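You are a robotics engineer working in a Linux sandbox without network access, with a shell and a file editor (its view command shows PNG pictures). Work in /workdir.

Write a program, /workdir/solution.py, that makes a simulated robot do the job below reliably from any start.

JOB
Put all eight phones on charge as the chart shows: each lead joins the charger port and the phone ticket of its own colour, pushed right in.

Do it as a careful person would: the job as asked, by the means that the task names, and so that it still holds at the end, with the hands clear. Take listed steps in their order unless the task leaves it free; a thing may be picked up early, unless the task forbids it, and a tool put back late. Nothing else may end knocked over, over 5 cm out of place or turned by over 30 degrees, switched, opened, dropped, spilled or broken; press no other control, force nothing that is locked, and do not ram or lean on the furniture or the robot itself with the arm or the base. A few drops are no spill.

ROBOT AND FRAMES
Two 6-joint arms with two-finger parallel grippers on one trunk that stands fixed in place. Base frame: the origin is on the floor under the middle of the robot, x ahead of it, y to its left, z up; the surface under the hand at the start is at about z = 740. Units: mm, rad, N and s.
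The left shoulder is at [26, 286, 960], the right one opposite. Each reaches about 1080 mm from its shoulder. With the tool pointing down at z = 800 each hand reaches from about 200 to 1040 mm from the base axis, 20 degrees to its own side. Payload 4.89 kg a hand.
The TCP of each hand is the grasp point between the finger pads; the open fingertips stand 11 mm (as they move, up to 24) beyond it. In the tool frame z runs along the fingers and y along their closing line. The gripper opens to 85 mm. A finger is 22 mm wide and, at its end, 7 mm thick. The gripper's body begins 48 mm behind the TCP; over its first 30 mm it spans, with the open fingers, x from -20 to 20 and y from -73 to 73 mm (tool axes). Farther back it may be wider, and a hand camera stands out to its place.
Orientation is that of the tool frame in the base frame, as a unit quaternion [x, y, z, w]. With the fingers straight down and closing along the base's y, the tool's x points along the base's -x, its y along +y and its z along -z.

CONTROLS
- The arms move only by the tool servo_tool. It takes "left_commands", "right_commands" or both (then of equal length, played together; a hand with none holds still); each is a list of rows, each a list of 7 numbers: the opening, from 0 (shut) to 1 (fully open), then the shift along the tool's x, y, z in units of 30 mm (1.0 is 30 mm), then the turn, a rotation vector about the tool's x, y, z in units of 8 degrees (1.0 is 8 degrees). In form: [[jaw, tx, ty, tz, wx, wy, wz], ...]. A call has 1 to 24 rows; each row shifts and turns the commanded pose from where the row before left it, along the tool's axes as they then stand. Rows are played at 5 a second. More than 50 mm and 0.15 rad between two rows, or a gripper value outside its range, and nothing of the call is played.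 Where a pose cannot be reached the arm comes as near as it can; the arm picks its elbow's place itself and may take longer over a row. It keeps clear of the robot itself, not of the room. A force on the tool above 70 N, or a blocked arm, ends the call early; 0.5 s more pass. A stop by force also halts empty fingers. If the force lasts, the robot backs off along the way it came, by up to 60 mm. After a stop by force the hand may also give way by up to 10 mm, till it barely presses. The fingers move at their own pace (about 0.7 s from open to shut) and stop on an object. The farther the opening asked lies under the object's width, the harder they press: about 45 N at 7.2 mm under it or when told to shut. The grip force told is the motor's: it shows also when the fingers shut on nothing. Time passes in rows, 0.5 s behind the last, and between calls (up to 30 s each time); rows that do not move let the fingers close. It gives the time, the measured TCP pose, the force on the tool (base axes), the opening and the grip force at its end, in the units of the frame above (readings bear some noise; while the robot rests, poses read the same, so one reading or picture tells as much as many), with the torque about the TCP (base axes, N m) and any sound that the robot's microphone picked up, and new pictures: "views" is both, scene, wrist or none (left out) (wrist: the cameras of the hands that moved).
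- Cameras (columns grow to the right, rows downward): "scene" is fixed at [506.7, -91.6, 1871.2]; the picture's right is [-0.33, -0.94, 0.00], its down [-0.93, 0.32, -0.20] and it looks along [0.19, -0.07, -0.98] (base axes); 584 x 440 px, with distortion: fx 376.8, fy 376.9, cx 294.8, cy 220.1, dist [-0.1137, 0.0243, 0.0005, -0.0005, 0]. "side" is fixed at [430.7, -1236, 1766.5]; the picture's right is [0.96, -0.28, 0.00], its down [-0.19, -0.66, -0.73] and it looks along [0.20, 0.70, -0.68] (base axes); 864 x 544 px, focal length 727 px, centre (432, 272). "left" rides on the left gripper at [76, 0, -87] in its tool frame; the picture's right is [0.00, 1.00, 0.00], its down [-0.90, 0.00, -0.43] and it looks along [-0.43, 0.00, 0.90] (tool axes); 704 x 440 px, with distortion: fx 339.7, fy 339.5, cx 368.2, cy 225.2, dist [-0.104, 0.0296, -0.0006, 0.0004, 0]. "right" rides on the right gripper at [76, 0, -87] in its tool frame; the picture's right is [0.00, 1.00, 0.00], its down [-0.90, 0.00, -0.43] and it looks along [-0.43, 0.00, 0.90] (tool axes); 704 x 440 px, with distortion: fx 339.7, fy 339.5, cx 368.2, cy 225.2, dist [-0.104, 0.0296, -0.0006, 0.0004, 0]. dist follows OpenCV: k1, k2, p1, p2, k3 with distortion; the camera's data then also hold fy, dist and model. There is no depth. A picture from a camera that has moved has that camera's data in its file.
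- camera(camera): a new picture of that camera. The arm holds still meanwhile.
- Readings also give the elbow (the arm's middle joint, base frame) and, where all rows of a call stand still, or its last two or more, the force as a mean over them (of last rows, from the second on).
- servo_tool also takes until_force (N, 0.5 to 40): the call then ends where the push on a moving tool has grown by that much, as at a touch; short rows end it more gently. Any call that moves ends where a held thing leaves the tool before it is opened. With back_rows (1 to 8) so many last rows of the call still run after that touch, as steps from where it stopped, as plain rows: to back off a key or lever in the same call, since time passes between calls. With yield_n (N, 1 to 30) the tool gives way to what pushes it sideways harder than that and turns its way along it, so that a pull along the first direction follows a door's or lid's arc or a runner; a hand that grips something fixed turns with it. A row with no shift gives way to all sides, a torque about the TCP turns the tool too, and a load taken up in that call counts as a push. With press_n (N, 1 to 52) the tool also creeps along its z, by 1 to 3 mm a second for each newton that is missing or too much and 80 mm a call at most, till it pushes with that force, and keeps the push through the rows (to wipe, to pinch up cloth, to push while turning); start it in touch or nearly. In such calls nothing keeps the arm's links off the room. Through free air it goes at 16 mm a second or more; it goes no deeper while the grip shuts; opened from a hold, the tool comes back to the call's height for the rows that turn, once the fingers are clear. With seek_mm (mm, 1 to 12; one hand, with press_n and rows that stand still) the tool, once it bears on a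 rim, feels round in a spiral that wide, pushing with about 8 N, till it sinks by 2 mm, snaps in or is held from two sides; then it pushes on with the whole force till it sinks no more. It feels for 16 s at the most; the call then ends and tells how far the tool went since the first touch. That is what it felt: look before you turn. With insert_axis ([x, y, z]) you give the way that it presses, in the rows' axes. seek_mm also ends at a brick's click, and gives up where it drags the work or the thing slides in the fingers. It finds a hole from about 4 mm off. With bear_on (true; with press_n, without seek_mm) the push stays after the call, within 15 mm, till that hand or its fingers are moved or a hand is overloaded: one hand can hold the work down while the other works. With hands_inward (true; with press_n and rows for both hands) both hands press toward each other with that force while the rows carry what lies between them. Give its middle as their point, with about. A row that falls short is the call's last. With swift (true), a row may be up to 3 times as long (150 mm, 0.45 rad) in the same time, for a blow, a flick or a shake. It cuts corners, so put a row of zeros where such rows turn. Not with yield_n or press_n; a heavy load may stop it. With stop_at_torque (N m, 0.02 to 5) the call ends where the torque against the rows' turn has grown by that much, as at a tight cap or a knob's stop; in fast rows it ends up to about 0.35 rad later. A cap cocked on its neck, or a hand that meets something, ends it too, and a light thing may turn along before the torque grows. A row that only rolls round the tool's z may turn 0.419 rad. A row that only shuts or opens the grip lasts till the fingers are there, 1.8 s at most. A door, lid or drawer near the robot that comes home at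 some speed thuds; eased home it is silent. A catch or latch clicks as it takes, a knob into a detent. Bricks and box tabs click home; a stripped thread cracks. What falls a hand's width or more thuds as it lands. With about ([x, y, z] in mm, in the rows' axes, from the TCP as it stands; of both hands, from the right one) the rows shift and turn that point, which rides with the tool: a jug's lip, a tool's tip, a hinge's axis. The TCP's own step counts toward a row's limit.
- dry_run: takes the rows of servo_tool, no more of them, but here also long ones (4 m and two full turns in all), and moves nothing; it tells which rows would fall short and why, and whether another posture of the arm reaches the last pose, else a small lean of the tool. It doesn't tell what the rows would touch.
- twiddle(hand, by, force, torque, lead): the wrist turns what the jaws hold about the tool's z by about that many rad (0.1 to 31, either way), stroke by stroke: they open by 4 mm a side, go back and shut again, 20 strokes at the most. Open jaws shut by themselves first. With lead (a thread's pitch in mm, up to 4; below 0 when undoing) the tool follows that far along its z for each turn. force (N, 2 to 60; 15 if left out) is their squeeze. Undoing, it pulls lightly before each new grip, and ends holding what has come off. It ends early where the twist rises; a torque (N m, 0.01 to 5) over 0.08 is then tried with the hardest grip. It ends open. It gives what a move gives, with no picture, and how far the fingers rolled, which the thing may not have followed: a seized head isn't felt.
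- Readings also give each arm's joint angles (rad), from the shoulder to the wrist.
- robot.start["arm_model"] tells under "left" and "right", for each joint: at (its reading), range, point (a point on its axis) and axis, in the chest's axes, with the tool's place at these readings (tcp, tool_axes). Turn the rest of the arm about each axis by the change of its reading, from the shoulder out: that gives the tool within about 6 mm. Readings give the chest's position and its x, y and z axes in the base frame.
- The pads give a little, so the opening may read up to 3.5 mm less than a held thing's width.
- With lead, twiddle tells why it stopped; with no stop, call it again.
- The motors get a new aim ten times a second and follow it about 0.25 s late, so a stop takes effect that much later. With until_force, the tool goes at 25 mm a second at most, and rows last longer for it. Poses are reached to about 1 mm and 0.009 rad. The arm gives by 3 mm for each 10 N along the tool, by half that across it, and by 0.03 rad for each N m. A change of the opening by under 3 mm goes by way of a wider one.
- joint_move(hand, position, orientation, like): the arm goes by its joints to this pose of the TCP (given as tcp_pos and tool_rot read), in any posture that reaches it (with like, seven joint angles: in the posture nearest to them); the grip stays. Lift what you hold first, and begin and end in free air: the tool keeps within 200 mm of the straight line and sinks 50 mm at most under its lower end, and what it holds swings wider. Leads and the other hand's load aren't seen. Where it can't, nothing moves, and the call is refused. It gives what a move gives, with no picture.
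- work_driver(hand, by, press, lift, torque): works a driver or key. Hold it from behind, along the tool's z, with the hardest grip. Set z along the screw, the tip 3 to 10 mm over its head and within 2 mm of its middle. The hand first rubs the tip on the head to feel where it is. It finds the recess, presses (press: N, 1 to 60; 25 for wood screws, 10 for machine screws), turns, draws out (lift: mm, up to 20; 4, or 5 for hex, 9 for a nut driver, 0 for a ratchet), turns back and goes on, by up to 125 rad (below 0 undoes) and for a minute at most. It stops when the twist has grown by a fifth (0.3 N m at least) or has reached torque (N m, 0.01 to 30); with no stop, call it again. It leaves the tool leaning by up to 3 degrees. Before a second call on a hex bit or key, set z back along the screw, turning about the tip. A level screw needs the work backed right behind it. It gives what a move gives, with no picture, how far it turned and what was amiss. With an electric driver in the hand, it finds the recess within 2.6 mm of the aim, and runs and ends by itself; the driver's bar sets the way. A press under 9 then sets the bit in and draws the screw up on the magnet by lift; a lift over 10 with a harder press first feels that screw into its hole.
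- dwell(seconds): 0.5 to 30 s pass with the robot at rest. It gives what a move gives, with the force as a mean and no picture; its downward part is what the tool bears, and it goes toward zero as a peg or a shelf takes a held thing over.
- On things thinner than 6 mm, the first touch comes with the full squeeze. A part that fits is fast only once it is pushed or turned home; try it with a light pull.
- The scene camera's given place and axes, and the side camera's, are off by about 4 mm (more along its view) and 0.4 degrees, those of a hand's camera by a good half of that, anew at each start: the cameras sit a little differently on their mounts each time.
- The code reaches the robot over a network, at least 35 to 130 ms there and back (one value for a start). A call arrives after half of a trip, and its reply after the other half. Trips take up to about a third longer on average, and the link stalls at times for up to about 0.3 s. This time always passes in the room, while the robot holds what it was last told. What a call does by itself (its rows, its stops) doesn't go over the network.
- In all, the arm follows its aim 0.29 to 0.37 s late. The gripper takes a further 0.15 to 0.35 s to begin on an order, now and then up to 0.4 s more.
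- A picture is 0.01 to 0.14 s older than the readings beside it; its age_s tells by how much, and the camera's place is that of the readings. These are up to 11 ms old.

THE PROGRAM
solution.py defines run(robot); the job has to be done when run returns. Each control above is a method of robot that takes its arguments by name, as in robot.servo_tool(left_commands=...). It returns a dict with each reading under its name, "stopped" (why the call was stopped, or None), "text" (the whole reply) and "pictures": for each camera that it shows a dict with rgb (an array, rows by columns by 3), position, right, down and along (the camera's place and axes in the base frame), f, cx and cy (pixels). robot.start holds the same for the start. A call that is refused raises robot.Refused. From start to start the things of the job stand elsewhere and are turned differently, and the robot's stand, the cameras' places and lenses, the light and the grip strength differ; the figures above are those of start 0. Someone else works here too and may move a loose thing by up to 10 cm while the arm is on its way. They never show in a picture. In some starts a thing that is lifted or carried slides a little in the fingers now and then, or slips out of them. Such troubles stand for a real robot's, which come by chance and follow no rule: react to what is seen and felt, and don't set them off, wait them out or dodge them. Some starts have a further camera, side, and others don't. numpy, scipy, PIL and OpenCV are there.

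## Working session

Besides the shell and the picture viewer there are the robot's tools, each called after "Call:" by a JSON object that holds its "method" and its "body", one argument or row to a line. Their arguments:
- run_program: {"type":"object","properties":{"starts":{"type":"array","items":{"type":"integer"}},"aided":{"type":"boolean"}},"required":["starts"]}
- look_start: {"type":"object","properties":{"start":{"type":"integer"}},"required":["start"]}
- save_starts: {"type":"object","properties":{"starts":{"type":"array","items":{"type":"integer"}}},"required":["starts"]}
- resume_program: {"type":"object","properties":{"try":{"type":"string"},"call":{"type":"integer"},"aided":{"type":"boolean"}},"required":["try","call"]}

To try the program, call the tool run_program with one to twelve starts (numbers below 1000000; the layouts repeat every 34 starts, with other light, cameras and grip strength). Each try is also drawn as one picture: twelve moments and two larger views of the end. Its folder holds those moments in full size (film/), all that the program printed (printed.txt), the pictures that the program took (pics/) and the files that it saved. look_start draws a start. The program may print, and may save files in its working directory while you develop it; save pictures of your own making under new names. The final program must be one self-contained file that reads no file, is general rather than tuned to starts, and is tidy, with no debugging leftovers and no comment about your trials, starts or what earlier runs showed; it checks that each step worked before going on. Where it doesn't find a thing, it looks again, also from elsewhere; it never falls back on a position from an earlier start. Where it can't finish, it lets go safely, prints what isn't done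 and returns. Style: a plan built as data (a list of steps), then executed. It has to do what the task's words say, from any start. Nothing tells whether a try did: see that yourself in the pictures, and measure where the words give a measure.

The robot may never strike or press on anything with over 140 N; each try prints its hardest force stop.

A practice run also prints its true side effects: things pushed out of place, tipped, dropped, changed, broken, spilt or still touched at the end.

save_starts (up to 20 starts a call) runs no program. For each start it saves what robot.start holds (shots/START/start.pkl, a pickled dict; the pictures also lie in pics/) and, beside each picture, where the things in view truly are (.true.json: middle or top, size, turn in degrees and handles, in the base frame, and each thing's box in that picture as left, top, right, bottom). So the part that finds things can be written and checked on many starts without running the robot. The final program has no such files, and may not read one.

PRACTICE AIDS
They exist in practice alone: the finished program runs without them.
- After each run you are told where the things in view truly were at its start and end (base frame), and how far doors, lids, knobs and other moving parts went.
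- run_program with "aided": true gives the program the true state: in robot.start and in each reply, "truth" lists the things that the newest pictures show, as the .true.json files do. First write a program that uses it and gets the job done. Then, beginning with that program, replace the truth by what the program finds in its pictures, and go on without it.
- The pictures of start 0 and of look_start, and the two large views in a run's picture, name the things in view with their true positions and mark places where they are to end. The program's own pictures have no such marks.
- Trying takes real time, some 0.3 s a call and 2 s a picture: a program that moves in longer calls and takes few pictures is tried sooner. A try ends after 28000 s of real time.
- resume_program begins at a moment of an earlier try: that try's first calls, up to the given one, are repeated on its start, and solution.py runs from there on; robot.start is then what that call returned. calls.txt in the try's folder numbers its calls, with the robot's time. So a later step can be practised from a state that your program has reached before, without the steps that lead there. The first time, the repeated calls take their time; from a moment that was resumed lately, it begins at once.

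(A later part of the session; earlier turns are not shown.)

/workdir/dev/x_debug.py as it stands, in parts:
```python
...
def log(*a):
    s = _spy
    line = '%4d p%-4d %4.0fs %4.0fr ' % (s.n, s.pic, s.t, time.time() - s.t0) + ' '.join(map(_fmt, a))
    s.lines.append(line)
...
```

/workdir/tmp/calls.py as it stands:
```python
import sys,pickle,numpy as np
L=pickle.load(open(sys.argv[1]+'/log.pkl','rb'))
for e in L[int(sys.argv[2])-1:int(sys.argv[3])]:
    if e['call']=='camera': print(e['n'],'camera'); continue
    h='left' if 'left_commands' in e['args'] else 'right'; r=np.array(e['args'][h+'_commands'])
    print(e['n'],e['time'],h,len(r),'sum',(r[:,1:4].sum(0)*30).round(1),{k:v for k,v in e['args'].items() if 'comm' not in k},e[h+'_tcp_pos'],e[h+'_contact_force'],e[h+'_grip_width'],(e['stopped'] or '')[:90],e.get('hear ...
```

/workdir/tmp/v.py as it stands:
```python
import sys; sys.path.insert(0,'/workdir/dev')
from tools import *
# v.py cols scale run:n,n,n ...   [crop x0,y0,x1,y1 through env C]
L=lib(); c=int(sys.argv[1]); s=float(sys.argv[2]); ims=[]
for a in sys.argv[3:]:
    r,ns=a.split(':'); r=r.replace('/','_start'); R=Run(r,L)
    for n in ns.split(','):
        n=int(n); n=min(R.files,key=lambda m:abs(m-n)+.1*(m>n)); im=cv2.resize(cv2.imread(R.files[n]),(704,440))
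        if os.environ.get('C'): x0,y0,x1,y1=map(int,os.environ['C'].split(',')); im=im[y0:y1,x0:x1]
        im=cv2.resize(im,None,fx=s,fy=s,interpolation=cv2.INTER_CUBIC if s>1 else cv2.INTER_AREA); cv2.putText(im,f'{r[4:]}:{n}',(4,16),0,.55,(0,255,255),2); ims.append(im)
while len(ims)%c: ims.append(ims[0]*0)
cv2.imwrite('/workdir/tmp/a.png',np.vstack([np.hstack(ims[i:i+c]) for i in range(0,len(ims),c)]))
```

View /workdir/tmp/a.png

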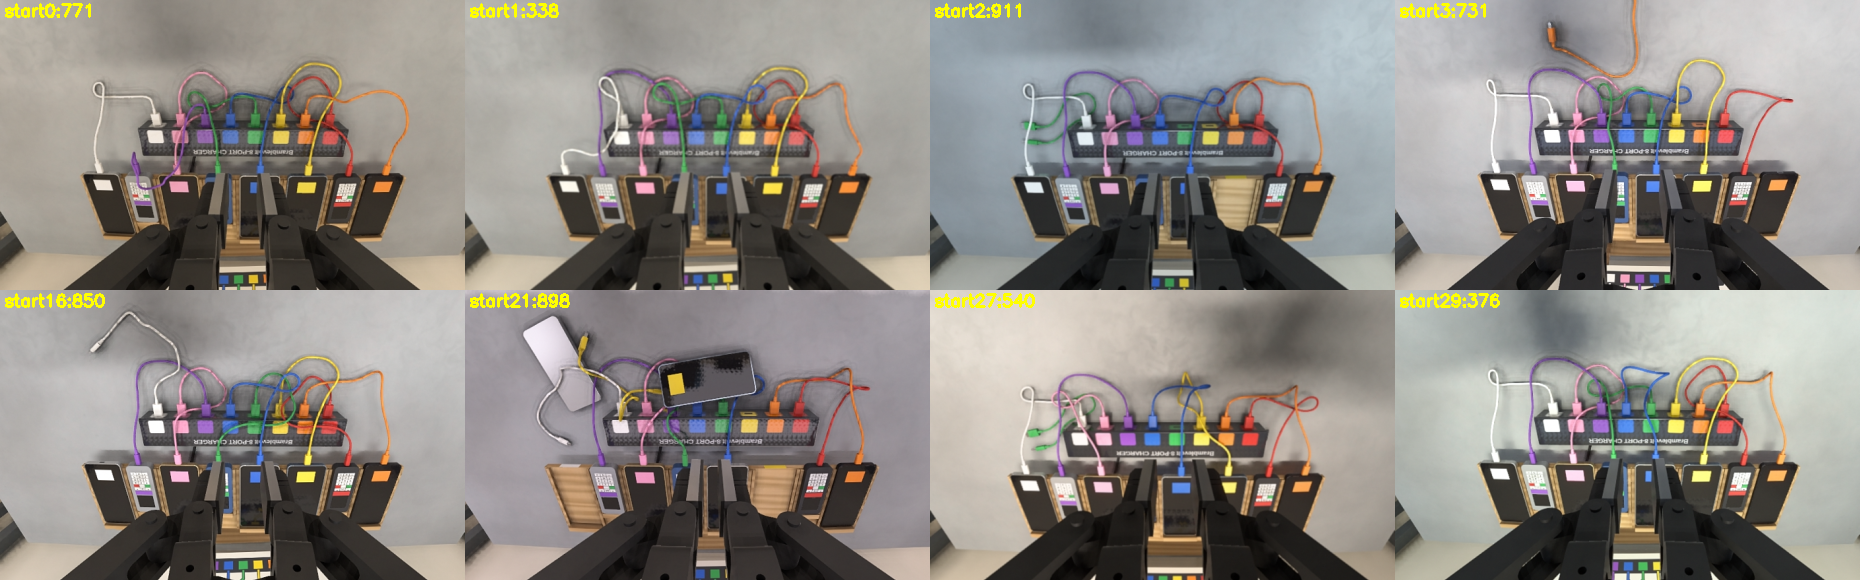

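```bash
cd /workdir && R=0,620 python tmp/tr.py 015/2; R=0,420 python tmp/tr.py 015/21;  python tmp/tr.py 015/3 | head -60
```

```text
##### runs/015_start2
ok: p0:loca p0:meas p18:surv p30:pin-cha p46:pin-pho p63:whi-cha p82:whi-pho p99:yel-cha p118:yel-pho p135:pur-cha p154:pur-pho
p171 == plug_in green charger
p178 sight right [4 -298 4 -95 0 0] 0.93 -> [4 -299 4 -95 0 0] 0.75
p178 TROUBLE there is no room to grip the plug
ok: p178:surv
p190 == free_lead green
p196 pinch right [-27 -216 24 -33 0 0] 14.00 cost 44.95 2.18 135
p196 TROUBLE something is in the fingers' way
ok: p196:surv
p211 == plug_in orange charger
p215 sight right [-88 170 4 93 0 0] 0.83 -> [-89 171 4 95 0 0] 0.81
p215 grip [-88 154 24 95 0 0] 23.50 101.56
p215 width 16.10 
p215 HEARD pop
p215 strip [-215 -243] [-215 0] 90
p215 TROUBLE the right hand was stopped in row 8 (right hand): the held thing left the tool; the commanded pose is now the measure
ok: p215:insp p237:surv
p249 == press_home yellow charger
p249 width 0.00 
p249 TROUBLE the plug has left its socket
ok: p249:surv
p266 == press_home yellow phone
p266 width 0.10 
p266 TROUBLE the plug has left its socket
ok: p266:surv
p283 == plug_in red charger
p287 sight right [-70 377 4 86 -1 0] 0.96 -> [-70 377 4 86 0 0] 0.90
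p287 grip [-72 360 24 86 0 0] 23.50 226.96
p287 TROUBLE other leads crowd the plug
ok: p287:surv
p299 == plug_in green charger
p303 sight right [4 -298 4 -95 0 0] 0.90 -> [4 -299 4 -95 0 0] 0.84
p303 TROUBLE there is no room to grip the plug
ok: p303:surv p315:free-red p321:red-cha p349:red-pho
p366 == plug_in blue charger
p374 sight left [-90 495 4 93 0 0] 0.96 -> [-90 495 4 93 0 0] 0.94
p374 grip [-91 478 24 93 0 0] 23.50 22.64
p374 width 16.10 
p374 strip [-215 87] [-215 330] 90
p374 TROUBLE the plug has to go to the other arm
ok: p374:surv p397:blu-cha
p413 == plug_in blue phone
p422 sight right [-160 -196 3 -88 0 0] 0.74 -> [-165 -195 16 -88 6 -2] 0.66
p422 grip [-165 -175 32 -88 6 0] 22.00 0.02
p422 TROUBLE something is in the fingers' way
ok: p422:surv
p437 == land_again blue
p437 width 15.80 
p437 HEARD pop
p445 landing [-199 116] 24.04 side -1.00 aside 17.00
p448 hold [1 0 -2] [0 0 0] 0.91
      push -0.86S
p451 == plug_in blue phone
p460 sight right [-197 97 3 107 0 0] 0.76 -> [-197 98 6 105 -3 -68] 0.88
p460 TROUBLE the plug stands askew
ok: p460:insp p472:surv
p484 == land_again blue
p484 width 16.00 
p484 HEARD pop
p492 landing [-156 163] 46.00 side -1.00 aside 9.00
p495 hold [2 0 -2] [0 0 0] 0.93
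      push -0.08S
p498 == plug_in blue phone
p507 sight right [-151 149 3 81 0 0] 0.96 -> [-151 150 4 81 0 -31] 0.87
p507 grip [-154 133 24 81 0 0] 22.00 0.00
p507 width 13.70 
p507 TROUBLE the fingers shut to 13 mm
ok: p507:insp p524:surv
p536 == land_again blue
p536 width 16.10 
p536 HEARD pop
p544 landing [-156 -208] 49.07 side -1.00 aside 17.00
p547 hold [1 0 -1] [0 0 0] 0.90
      push -0.11S
ok: p550:blu-pho p567:ora-cha p586:ora-pho
p603 == plug_in yellow charger
p610 sight right [-256 -72 4 -63 0 -6] 0.78 -> [-197 -79 4 27 0 0] 0.48
p616 sight right [-243 -149 4 33 0 0] 0.62 -> [-247 -150 13 33 13 55] 0.52
p616 TROUBLE the plug stands askew
ok: p616:insp
##### runs/015_start21
ok: p0:loca p0:meas p18:surv p31:whi-cha p48:whi-pho
p68 == plug_in green charger
p78 sight right [-57 -295 4 -105 0 0] 0.96 -> [-58 -296 4 -105 0 0] 0.78
p78 grip [-54 -279 24 -105 0 0] 21.00 75.68
p78 width 16.10 
p78 HEARD pop
p78 strip [-131 -131] [-215 -360] -110
p78 TROUBLE the right hand was stopped in row 9 (right hand): the held thing left the tool; the commanded pose is now the measured
ok: p78:insp p103:surv
p116 == press_home white charger
p116 width 0.00 
p116 TROUBLE the plug has left its socket
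ok: p116:surv
p135 == press_home white phone
p135 width 0.00 
p135 TROUBLE the plug has left its socket
ok: p135:surv p154:red-cha p170:red-pho
p187 == plug_in yellow charger
p195 sight right [-6 -254 4 -110 0 0] 0.71 -> [-2 -254 4 -99 0 0] 0.48
p201 sight right [0 -166 4 89 0 0] 0.46 -> None 0.00
p222 TROUBLE the plug wasn't found
ok: p222:surv p236:free-yel
p243 == plug_in yellow charger
p260 sight right [-176 -127 4 89 0 1] 0.97 -> [-176 -126 4 88 0 0] 0.83
p260 grip [-176 -146 24 88 0 0] 21.00 155.29
p260 TROUBLE other leads crowd the plug
ok: p260:surv p273:blu-cha p290:blu-pho p307:gre-cha p329:gre-pho p346:pur-cha p366:pur-pho p389:ora-cha p408:ora-pho
##### runs/015_start3
ok: p0:loca p0:meas p18:surv p31:pin-cha p48:pin-pho
p65 == plug_in orange charger
p72 sight right [-55 193 4 128 0 1] 0.96 -> [-56 192 4 129 0 0] 0.99
p72 grip [-45 179 24 129 0 0] 26.00 0.04
p72 width 16.00 
p78 landing [-199 -26] 4.15 side -1.00 aside 0.00
p81 hold [0 0 -1] [0 2 0] 0.75
      push 6.14 1.95 1.26 -0.19 -0.14 -2.24 -2.10 -2.48 -2.46 -2.54 -2.80 -3.18 -2.80 -2.92
p84 strip [-155 -213] [-155 30] 90
p84 TROUBLE the plug didn't go in
ok: p84:surv p131:red-cha p147:red-pho
p164 == plug_in orange charger
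p171 sight left [-128 20 4 11 0 0] 0.94 -> [-126 19 4 3 0 0] 0.32
p179 sight left [-269 -4 4 -175 0 0] 0.69 -> [-270 -4 4 -178 0 0] 0.42
p193 sight left [161 310 4 -3 0 0] 0.56 -> [105 307 4 90 0 0] 0.23
p206 TROUBLE the plug wasn't found
ok: p206:surv p219:free-ora
p225 == plug_in orange charger
p243 sight right [-130 12 4 -119 0 0] 0.81 -> [-131 13 4 72 0 0] 0.30
p247 sight right [-197 -193 4 -44 0 1] 0.63 -> [-200 -202 4 -121 0 0] 0.31
p256 sight left [-171 -107 4 -181 0 3] 0.80 -> [-176 -106 4 173 0 0] 0.32
p265 sight right [205 -310 4 3 0 0] 0.60 -> [180 -317 54 -180 1 53] 0.26
p278 sight left [160 313 4 0 0 1] 0.57 -> [106 309 4 91 0 0] 0.22
p282 sight left [191 311 4 -2 0 0] 0.55 -> [117 313 68 -179 1 52] 0.38
p286 TROUBLE the plug wasn't found
ok: p286:surv p300:gre-cha p317:gre-pho p334:blu-cha p353:blu-pho p370:whi-cha p389:whi-pho p406:pur-cha p425:pur-pho
p442 == plug_in orange charger
p450 sight left [-171 -107 4 -181 0 4] 0.84 -> [-176 -115 4 -169 0 0] 0.35
p457 sight right [-216 -205 4 -121 0 0] 0.57 -> [-221 -202 4 -128 0 0] 0.33
p471 sight right [187 -311 4 2 0 -2] 0.55 -> [228 -311 4 -2 0 0] 0.28
p482 TROUBLE the plug wasn't found
ok: p482:surv p496:free-ora
p503 == plug_in orange charger
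p519 sight right [-250 -57 4 -110 0 0] 0.64 -> [-256 -56 4 -122 0 0] 0.48
p523 sight right [-135 -156 4 -21 0 0] 0.55 -> [-160 -153 4 -172 0 0] 0.28
p542 sight left [160 311 4 -2 0 -1] 0.58 -> [107 308 4 90 0 0] 0.24
p549 sight right [208 -311 4 0 0 0] 0.62 -> [160 -310 4 1 0 0] 0.23
p555 TROUBLE the plug wasn't found
ok: p555:surv p568:yel-cha p585:yel-pho
p602 == plug_in orange charger
p609 sight right [-161 -152 4 -173 0 -5] 0.81 -> [-168 -152 4 -172 0 0] 0.32
p615 sight right [-251 -56 4 -115 0 0] 0.57 -> [-256 -56 4 -122 0 0] 0.43
p627 sight right [161 -311 4 2 0 0] 0.63 -> [92 -312 61 -180 -3 6] 0.36
p640 TROUBLE the plug wasn't found
ok: p640:surv
p654 == free_lead orange
p661 TROUBLE the cable can't be pinched
ok: p661:surv
p674 == plug_in orange charger
p679 sight right [-161 -153 4 -173 0 -5] 0.84 -> [-168 -151 4 -174 0 0] 0.32
p685 sight right [-251 -56 4 -114 0 0] 0.57 -> [-252 -58 4 -112 0 0] 0.43
p697 sight right [160 -311 4 1 0 -3] 0.66 -> [90 -314 71 -179 -4 -1] 0.34
p710 sight left [160 311 4 -2 0 -1] 0.56 -> [201 311 4 0 0 0] 0.25
p714 TROUBLE the plug wasn't found
ok: p714:surv p731:park
```

```bash
cd /workdir && python tmp/v.py 4 0.66 015/0:295,301,326,333,337,360,370,374 015/3:81,84,169,171
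```

```text
(no output)
```

View /workdir/tmp/a.png

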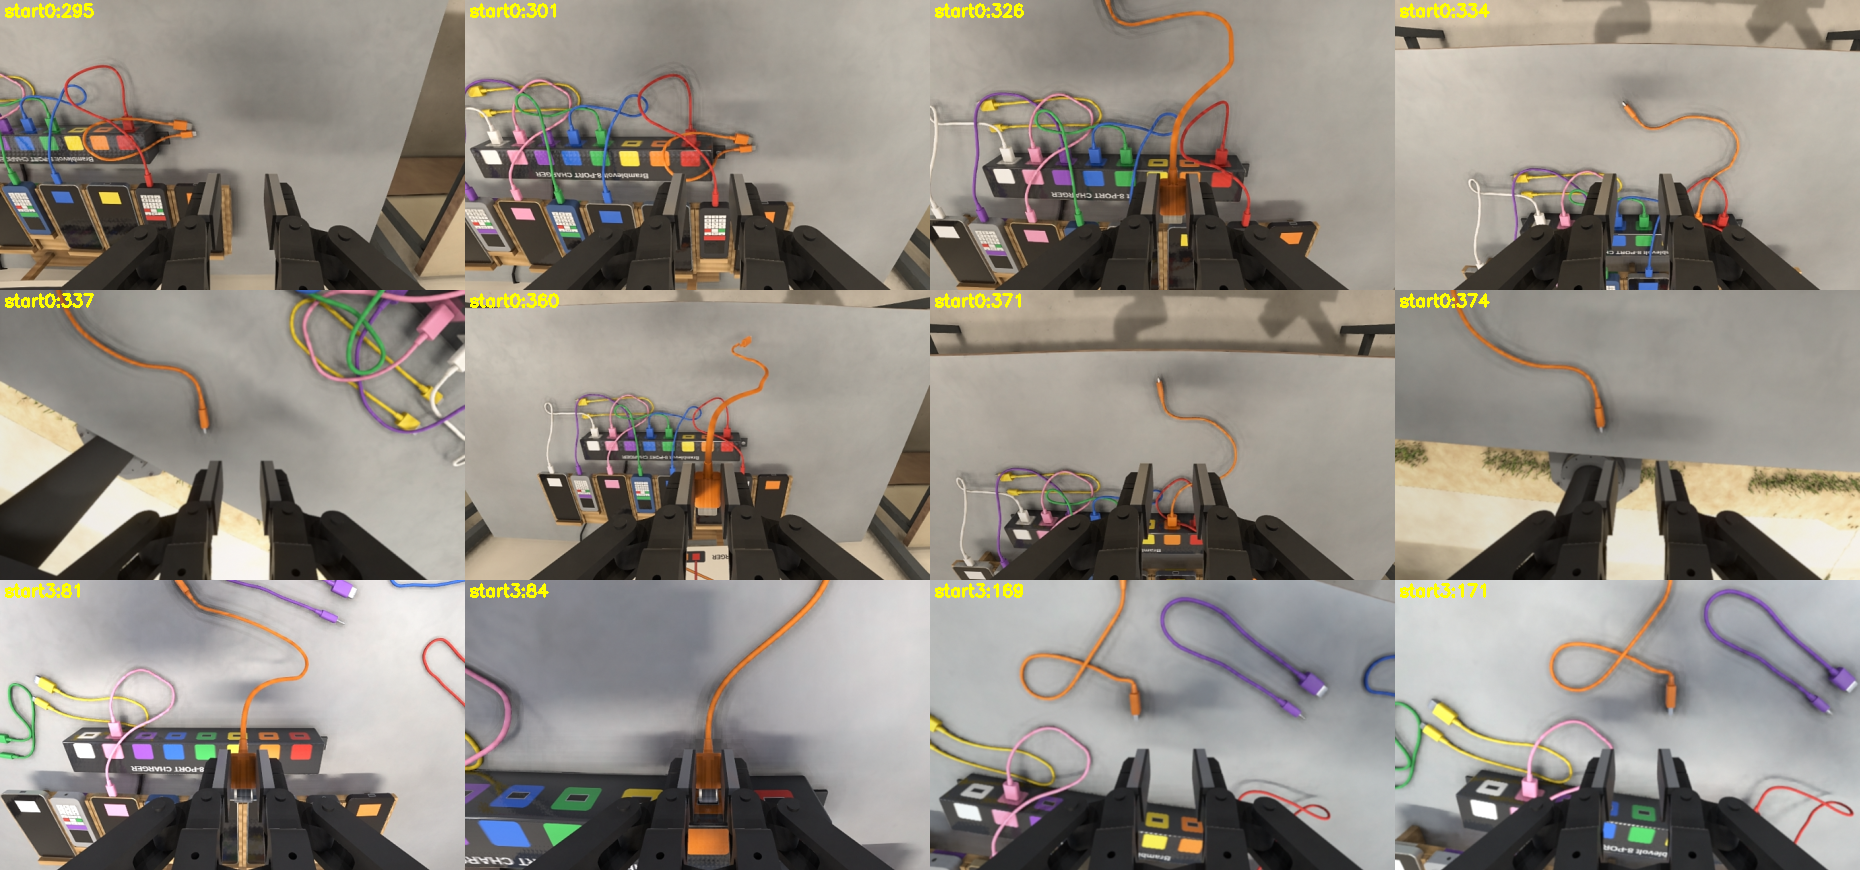

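```bash
cd /workdir && X=1 A=1 R=295,328 python tmp/tr.py 015/0; python tmp/calls.py runs/015_start3 82 112 | cut -c1-170
```

```text
##### runs/015_start0
p295 == free_lead orange
p301 pinch right [-25 140 84 109 0 0] 14.00 cost 304.71 105.06 30
p301 down [0 0 0 0 0 0] [1 0 0] False
p301 width 1.80 
p301 strip [-131 -228] [-215 0] 110
p301 == plug_in orange charger
p317 sight right [-217 -43 4 -60 0 -1] 0.93 -> [-217 -43 4 -60 0 0] 0.99
p317 grip [-225 -28 24 -60 0 0] 26.00 1.71
p317 down [0 -1 0 0 0 0] [0 0 0] False
p317 width 16.20 
p323 landing [-220 9] 0.00 side -1.00 aside 9.00
p326 hold [2 0 -1] [0 4 0] 0.79
p326 ready (0, 0) [0 1 0 0]
      push -0.07S
82 175.8 right 6 sum [-37.7  37.6 176.4] {} [740.6, -69.1, 790.4] [-0.2, 0.6, -0.3] 16.0   []
83 177.0 right 2 sum [-3.7  1.2 -0.8] {} [745.1, -67.4, 791.5] [-0.2, 0.7, -0.3] 16.0   []
84 camera
85 179.8 right 13 sum [-17.2  -0.    0.1] {'until_force': 16} [751.4, -66.6, 790.5] [-0.7, 0.4, -0.8] 16.0 stopped in row 10 (right hand): the force on the tool changed b
86 182.3 right 9 sum [-11.1  -0.   -0.1] {'until_force': 26} [755.8, -65.9, 788.4] [-20.3, -1.5, -3.0] 16.0   []
87 183.9 right 4 sum [11.1  0.   0.2] {} [752.9, -66.5, 792.1] [0.3, -0.3, 0.1] 16.0   []
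88 185.1 right 2 sum [ 8.6 -1.4 -0.9] {} [743.9, -68.4, 792.5] [-0.1, 0.0, -0.1] 16.0   []
89 188.8 right 14 sum [-18.5  -0.   -0. ] {'until_force': 16} [756.4, -67.7, 791.3] [-0.9, -0.5, 1.0] 16.0 stopped in row 14 (right hand): the force on the tool changed b
90 190.8 right 6 sum [-6.3 -0.  -0.1] {'until_force': 26} [758.1, -68.1, 790.0] [-17.5, -0.1, 1.6] 16.0   []
91 192.6 right 5 sum [13.2  0.   0.4] {} [750.0, -68.6, 790.7] [0.5, 0.3, 1.1] 16.0   []
92 193.7 right 2 sum [5.7 0.7 1.4] {} [744.8, -68.6, 790.1] [0.2, 0.0, 0.7] 16.0   []
93 197.1 right 13 sum [-17.6  -0.   -0. ] {'until_force': 16} [757.6, -67.5, 788.8] [-13.5, -2.5, 1.9] 16.0   []
94 198.9 right 5 sum [-4.9 -0.  -0. ] {'until_force': 26} [759.9, -66.7, 787.3] [-19.9, -2.1, 0.1] 16.0   []
95 200.7 right 5 sum [15.2  0.   0.2] {} [752.2, -66.8, 789.7] [1.0, 0.3, 1.6] 16.0   []
96 201.8 right 2 sum [ 7.9  0.7 -1.5] {} [744.0, -66.4, 791.1] [0.6, -0.3, 0.8] 16.0   []
97 205.4 right 14 sum [-18.4  -0.   -0. ] {'until_force': 16} [759.6, -66.2, 790.2] [-7.7, -0.8, 2.1] 16.0   []
98 206.7 right 3 sum [-2.9 -0.  -0. ] {'until_force': 26} [760.1, -66.2, 789.7] [-14.4, 1.5, 2.5] 16.0   []
99 208.5 right 5 sum [15.5  0.   0.2] {} [749.6, -66.6, 790.5] [-0.1, -0.4, 0.4] 16.0   []
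100 209.7 right 2 sum [ 5.3 -3.1 -0.7] {} [744.4, -70.0, 791.3] [0.5, 1.1, 0.8] 16.0   []
101 213.1 right 13 sum [-17.8  -0.    0.1] {'until_force': 16} [759.8, -69.2, 791.2] [-6.4, -1.3, 3.0] 16.0   []
102 214.4 right 3 sum [-2.5  0.  -0. ] {'until_force': 26} [760.0, -69.2, 790.8] [-15.4, 0.9, 3.4] 16.0   []
103 216.2 right 5 sum [15.5  0.   0.1] {} [749.1, -70.2, 790.7] [-0.1, 0.0, 0.2] 16.0   []
104 217.4 right 2 sum [ 4.8  2.3 -4.1] {} [744.3, -67.1, 794.4] [-0.5, 0.5, -0.6] 16.0   []
105 220.9 right 14 sum [-18.1  -0.   -0. ] {'until_force': 16} [760.3, -67.2, 794.5] [-7.8, -1.9, 0.7] 16.0   []
106 222.3 right 3 sum [-2.2 -0.  -0. ] {'until_force': 26} [760.8, -67.2, 794.2] [-14.6, -2.8, 0.0] 16.0   []
107 224.3 right 6 sum [16.2  0.   0.2] {} [748.9, -67.6, 794.9] [0.4, 0.7, -0.6] 16.0   []
108 225.4 right 2 sum [ 4.6 -0.3  7.3] {} [745.3, -67.3, 788.6] [1.5, 0.4, 2.5] 16.0   []
109 228.8 right 13 sum [-16.8  -0.    0.2] {'until_force': 16} [760.1, -68.0, 788.1] [-4.7, -0.7, 3.0] 16.0   []
110 230.2 right 3 sum [-2.2 -0.   0. ] {'until_force': 26} [760.3, -67.3, 787.5] [-8.9, -1.3, 3.3] 16.0   []
111 231.9 right 5 sum [15.9  0.   0. ] {} [748.1, -68.9, 788.0] [-0.1, -0.5, 2.1] 16.0   []
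112 234.5 right 9 sum [  -2.2   -0.5 -373.2] {} [747.0, -68.2, 1164.1] [0.3, 0.6, -0.1] 16.0   []
```

```bash
cd /workdir && X=1 A=1 R=622,640 python tmp/tr.py 015/0; python tmp/tr.py 015/16 | head -60; C=220,200,520,440 python tmp/v.py 6 1.0 015/3:81,84,47,44 015/0:636,639,732,735,720,727,153,150
```

```text
##### runs/015_start0
p622 == plug_in purple phone
p631 sight right [-140 -249 4 82 0 -1] 0.79 -> [-140 -248 5 80 -7 -18] 0.67
p631 grip [-143 -265 25 80 0 0] 19.00 0.17
p631 down [0 0 0 0 0 0] [0 0 0] False
p631 width 8.50 
p636 hold [1 0 0] [0 1 0] 0.54
p636 ready (0, 0) [0 0 0 0]
      push -1.18 -1.24
p639 FAILED the plug didn't click
p639 TROUBLE the plug didn't click
p639 costs orange:560.000
##### runs/015_start16
ok: p0:loca p0:meas p18:surv p31:pin-cha p48:pin-pho p65:whi-cha
p84 == plug_in white phone
p93 sight right [-8 -80 3 -90 0 1] 0.60 -> None 0.00
p97 sight right [-15 -91 3 -112 0 1] 0.57 -> None 0.00
p103 sight right [-99 -186 3 -33 0 0] 0.59 -> [-99 -187 3 -34 0 0] 0.40
p105 TROUBLE the plug wasn't found
ok: p105:surv
p118 == land_again white
p118 width 16.10 
p118 HEARD pop
p127 landing [-243 -157] 10.96 side 1.00 aside 0.00
p130 hold [0 0 0] [0 -1 0] 0.48
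      push 0.18S
p133 == plug_in white phone
p142 sight right [63 -200 3 -2 0 0] 0.64 -> None 0.00
p146 sight right [-29 -42 3 46 0 0] 0.51 -> None 0.00
p152 sight right [-166 -202 3 -73 0 0] 0.56 -> [-175 -204 3 -91 0 0] 0.34
p154 TROUBLE the plug wasn't found
ok: p154:insp p168:surv
p181 == land_again white
p181 width 16.10 
p181 HEARD pop
p190 landing [-186 -1] 23.27 side 1.00 aside 0.00
p193 hold [0 0 -1] [0 6 0] 0.70
      push -0.43S
p196 == plug_in white phone
p205 sight right [-199 -104 3 -135 0 0] 0.62 -> [-203 -103 3 -138 0 0] 0.43
p209 sight right [-37 -114 3 -40 0 0] 0.52 -> [-61 -121 3 -18 0 0] 0.36
p217 sight right [-43 -130 3 -14 0 0] 0.66 -> [-82 -80 3 147 0 0] 0.27
p217 TROUBLE the plug wasn't found
ok: p217:insp p231:surv
p244 == land_again white
p244 width 15.80 
p244 HEARD pop
p253 landing [-220 -260] 29.17 side 1.00 aside 0.00
p256 hold [1 0 0] [0 0 0] 0.52
      push -0.08S
p259 == plug_in white phone
p268 sight right [25 -414 3 -81 0 0] 0.48 -> None 0.00
p273 sight right [-34 -141 3 168 0 0] 0.48 -> None 0.00
p281 sight right [-110 -264 3 -55 0 0] 0.58 -> [-110 -261 6 -51 2 69] 0.75
p281 TROUBLE the plug stands askew
ok: p281:insp p295:surv
p308 == land_again white
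p308 width 16.20 
p308 HEARD pop
p317 landing [-234 -94] 59.99 side 1.00 aside 0.00
p320 hold [1 0 0] [0 2 0] 0.47
      push -0.43S
p323 == plug_in white phone
p332 sight right [-62 -74 3 -27 0 0] 0.51 -> [-106 -85 3 -1 0 0] 0.17
p336 sight right [11 -249 3 -81 0 0] 0.50 -> None 0.00
p342 sight right [-199 -164 3 -96 0 0] 0.56 -> [-206 -165 3 -105 0 0] 0.39
p344 TROUBLE the plug wasn't found
ok: p344:insp p358:surv p371:red-cha
p387 == plug_in red phone
p399 sight left [-165 25 4 -106 0 0] 0.95 -> [-166 24 4 -105 -12 4] 0.85
p399 grip [-160 40 26 -105 0 0] 16.50 60.58
p399 width 8.80 
```

View /workdir/tmp/a.png

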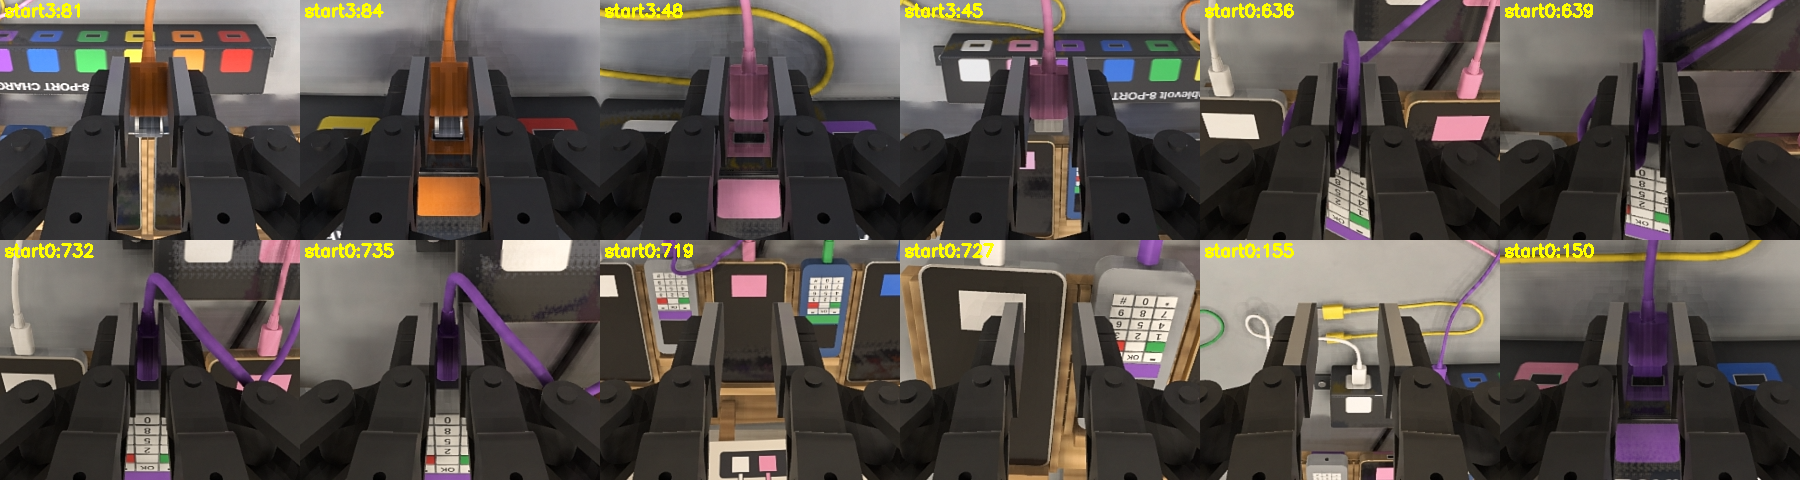

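```bash
cd /workdir && cat > tmp/push.py <<'E'
import glob,re,sys
n=0
for d in sorted(glob.glob('runs/%s_*'%sys.argv[1])):
    cur=None; out=[]
    for l in list(open(d+'/log.txt'))+['0 0 0 0 == x']:
        w=l.split()
        if len(w)<5: continue
        if w[4]=='==':
            if any('(' in o for o in out): 
                n+=1
                if sum('(' in o for o in out)>int(sys.argv[2]) or 'S' not in out[-1]: print(d[9:],cur,' '.join(out))
            cur=w[1]+' '+' '.join(w[5:]); out=[]
        if w[4]=='width': out.append('w'+w[5])
        if w[4]=='hold': out.append(re.sub(r'.*seen ','',l.strip()))
        if w[4]=='push':
            f=re.search(r'\[(.*?)\]',l)[1].split()
            out.append('%.1f(%d)%s'%(float(w[5]),float(f[0]),'S' if 'snap' in l else ''))
print(n)
E
python tmp/push.py 015 1; python tmp/tr.py 015/27 | head -50; R=387,470 python tmp/tr.py 015/16
```

```text
start0 p150 plug_in purple phone w9.50 [0.9 0.2 -0.8] [0.0 1.4 -0.0] 0.68 2.6(0) -0.3(-14)S
start0 p409 press_home red phone w9.30 -3.5(-1)
start0 p409 land_again orange w15.80 [0.6 -0.0 -0.8] [0.2 -1.9 -0.1] 0.82 0.3(-1) -0.1(-15)S
start0 p508 plug_in yellow charger w15.60 [-0.2 0.3 -0.3] [-0.0 -1.1 0.0] 0.70 2.0(1) 0.1(-13)S
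start0 p622 plug_in purple phone w8.50 [1.2 0.1 0.7] [0.2 1.8 -0.1] 0.54 -1.2(-13) -1.2(-25)
start0 p639 press_home purple phone w9.20 -4.6(-23)
start0 p696 press_home green phone w9.00 -4.1(-20)
start0 p696 plug_in purple phone w9.10 [1.1 -0.1 -0.0] [-0.2 -1.2 -0.1] 0.69 -0.3(-13) -0.5(-27)
start0 p751 press_home purple phone w9.20 -2.2(-3)
start16 p371 plug_in red charger w16.00 [1.2 -0.1 -0.8] [0.1 1.9 0.1] 0.81 9.0(-3) 0.0(-13)S
start16 p387 plug_in red phone w8.80 [0.7 -0.2 1.7] [-0.1 1.4 0.0] 0.57 14.0(-2) 14.2(-1) 13.7(-1) 13.9(-2) 14.1(-2) 1.0(0) 0.8(-19)
start21 p31 plug_in white charger w15.90 [1.0 -0.3 0.2] [-0.3 2.0 0.0] 0.54 8.8(-2) -0.1(-2)S
start21 p48 plug_in white phone w11.90 [0.4 -0.1 0.2] [-0.3 -1.2 -0.1] 0.48 5.9(-2) -0.4(-11)S
start21 p290 plug_in blue phone w11.90 [0.4 -0.6 -0.4] [-0.3 -2.1 -0.0] 0.74 5.2(-2) -1.2(-14)S
start21 p329 plug_in green phone w9.30 [0.4 -0.2 -0.3] [0.4 -0.7 -0.1] 0.57 2.9(0) -0.6(-17)S
start21 p346 plug_in purple charger w15.80 [1.5 -0.1 -1.7] [0.4 1.2 -0.0] 0.91 10.3(-3) 9.6(-1) -0.6(0)S
start21 p389 plug_in orange charger w16.10 [0.8 -0.4 -0.6] [0.1 5.8 -0.1] 0.80 3.0(1) 0.4(-10)S
start21 p408 plug_in orange phone w12.00 [1.0 -0.3 -0.5] [0.1 1.0 -0.0] 0.90 5.9(-2) 5.9(-2) -0.5(-8)S
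start21 p496 plug_in white charger w16.00 [-0.3 -0.7 -0.0] [-0.2 3.2 0.0] 0.50 0.5(5) 0.2(-9)S
start21 p585 land_again white w16.20 [1.0 -0.1 0.2] [-0.2 0.1 -0.0] 0.35 5.9(-2) 2.9(-27) -0.6(-9) -5.5(-12)S
start21 p600 plug_in white phone w12.60 [-0.1 -0.2 -0.1] [-0.6 0.4 0.1] 0.54 -5.3(0) -4.2(0)
start21 p727 land_again yellow w16.00 [0.7 -0.4 -0.1] [0.2 -2.7 -0.0] 0.72 9.1(-2) 0.3(-1)S
start21 p832 plug_in white phone w12.40 [1.0 -0.3 -0.6] [-0.1 0.7 0.1] 0.57 -5.2(0) -4.2(0)
start27 p31 plug_in red charger w16.10 [0.6 -0.3 -0.6] [0.0 -0.8 -0.1] 0.84 8.5(-1) -0.4(-13)S
start3 p65 plug_in orange charger w16.00 [-0.0 -0.1 -1.8] [-0.1 2.4 -0.1] 0.75 6.1(0) 1.9(-20) 1.3(0) -0.2(-17) -0.1(-13) -2.2(-19) -2.1(-7) -2.5(-14) -2.5(-6) -2.5(-15) -2.8(-7) -3.2(-14) -2.8(-4) -2.9(-8)
153
##### runs/015_start27
ok: p0:loca p0:meas p18:surv p31:red-cha p47:red-pho
p68 == plug_in white charger
p76 sight right [87 -111 4 87 0 1] 0.50 -> [69 -92 4 -94 0 0] 0.36
p103 TROUBLE the plug wasn't found
ok: p103:surv
p117 == free_lead white
p124 TROUBLE the cable can't be pinched
ok: p124:surv p137:whi-cha p172:whi-pho p199:ora-cha p218:ora-pho p237:yel-cha p256:yel-pho
p274 == plug_in green charger
p282 sight right [26 -288 4 -78 0 0] 0.95 -> [24 -288 4 -78 0 0] 0.84
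p282 TROUBLE there is no room to grip the plug
ok: p282:surv p295:pin-cha p312:pin-pho p329:pur-cha p348:pur-pho p365:blu-cha p384:blu-pho
p401 == plug_in green charger
p408 sight right [25 -288 4 -78 0 0] 0.94 -> [24 -288 4 -79 0 0] 0.79
p408 TROUBLE there is no room to grip the plug
ok: p408:surv
p421 == free_lead green
p428 pinch right [-55 -155 24 -85 0 0] 14.00 cost 171.37 32.06 85
p428 TROUBLE something is in the fingers' way
ok: p428:surv
p444 == plug_in green charger
p449 sight right [25 -288 4 -78 0 0] 0.96 -> [24 -288 4 -79 0 0] 0.82
p449 TROUBLE there is no room to grip the plug
ok: p449:surv
p462 == free_lead green
p469 TROUBLE the cable can't be pinched
ok: p469:surv
p482 == plug_in green charger
p487 sight right [25 -287 4 -78 0 -1] 0.96 -> [24 -288 4 -79 0 0] 0.87
p487 TROUBLE there is no room to grip the plug
ok: p487:surv
p500 == free_lead green
p507 TROUBLE the cable can't be pinched
ok: p507:surv
p520 == plug_in green charger
p525 sight right [25 -287 4 -78 0 0] 0.95 -> [24 -288 4 -79 0 0] 0.82
p525 TROUBLE there is no room to grip the plug
ok: p525:surv p540:park
##### runs/015_start16
p387 == plug_in red phone
p399 sight left [-165 25 4 -106 0 0] 0.95 -> [-166 24 4 -105 -12 4] 0.85
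p399 grip [-160 40 26 -105 0 0] 16.50 60.58
p399 width 8.80 
p404 hold [0 0 1] [0 1 0] 0.57
      push 14.03 14.24 13.72 13.92 14.12 1.03 0.79
p407 TROUBLE the plug didn't click
ok: p407:surv
p440 == press_home red phone
p440 width 0.10 
p440 TROUBLE the plug has left its socket
ok: p440:surv
p459 == plug_in red phone
p466 sight right [90 185 4 40 0 2] 0.79 -> [65 186 56 39 2 -1] 0.49
p472 sight right [86 197 4 42 0 0] 0.73 -> [66 186 54 39 -1 -8] 0.61
p472 TROUBLE there is no room to grip the plug
```

```bash
cd /workdir && python tmp/v.py 4 0.66 015/16:89,103,138,152,201,205,264,281,397,404 015/27:19,21 015/2:418,422,456,460
```

```text
(no output)
```

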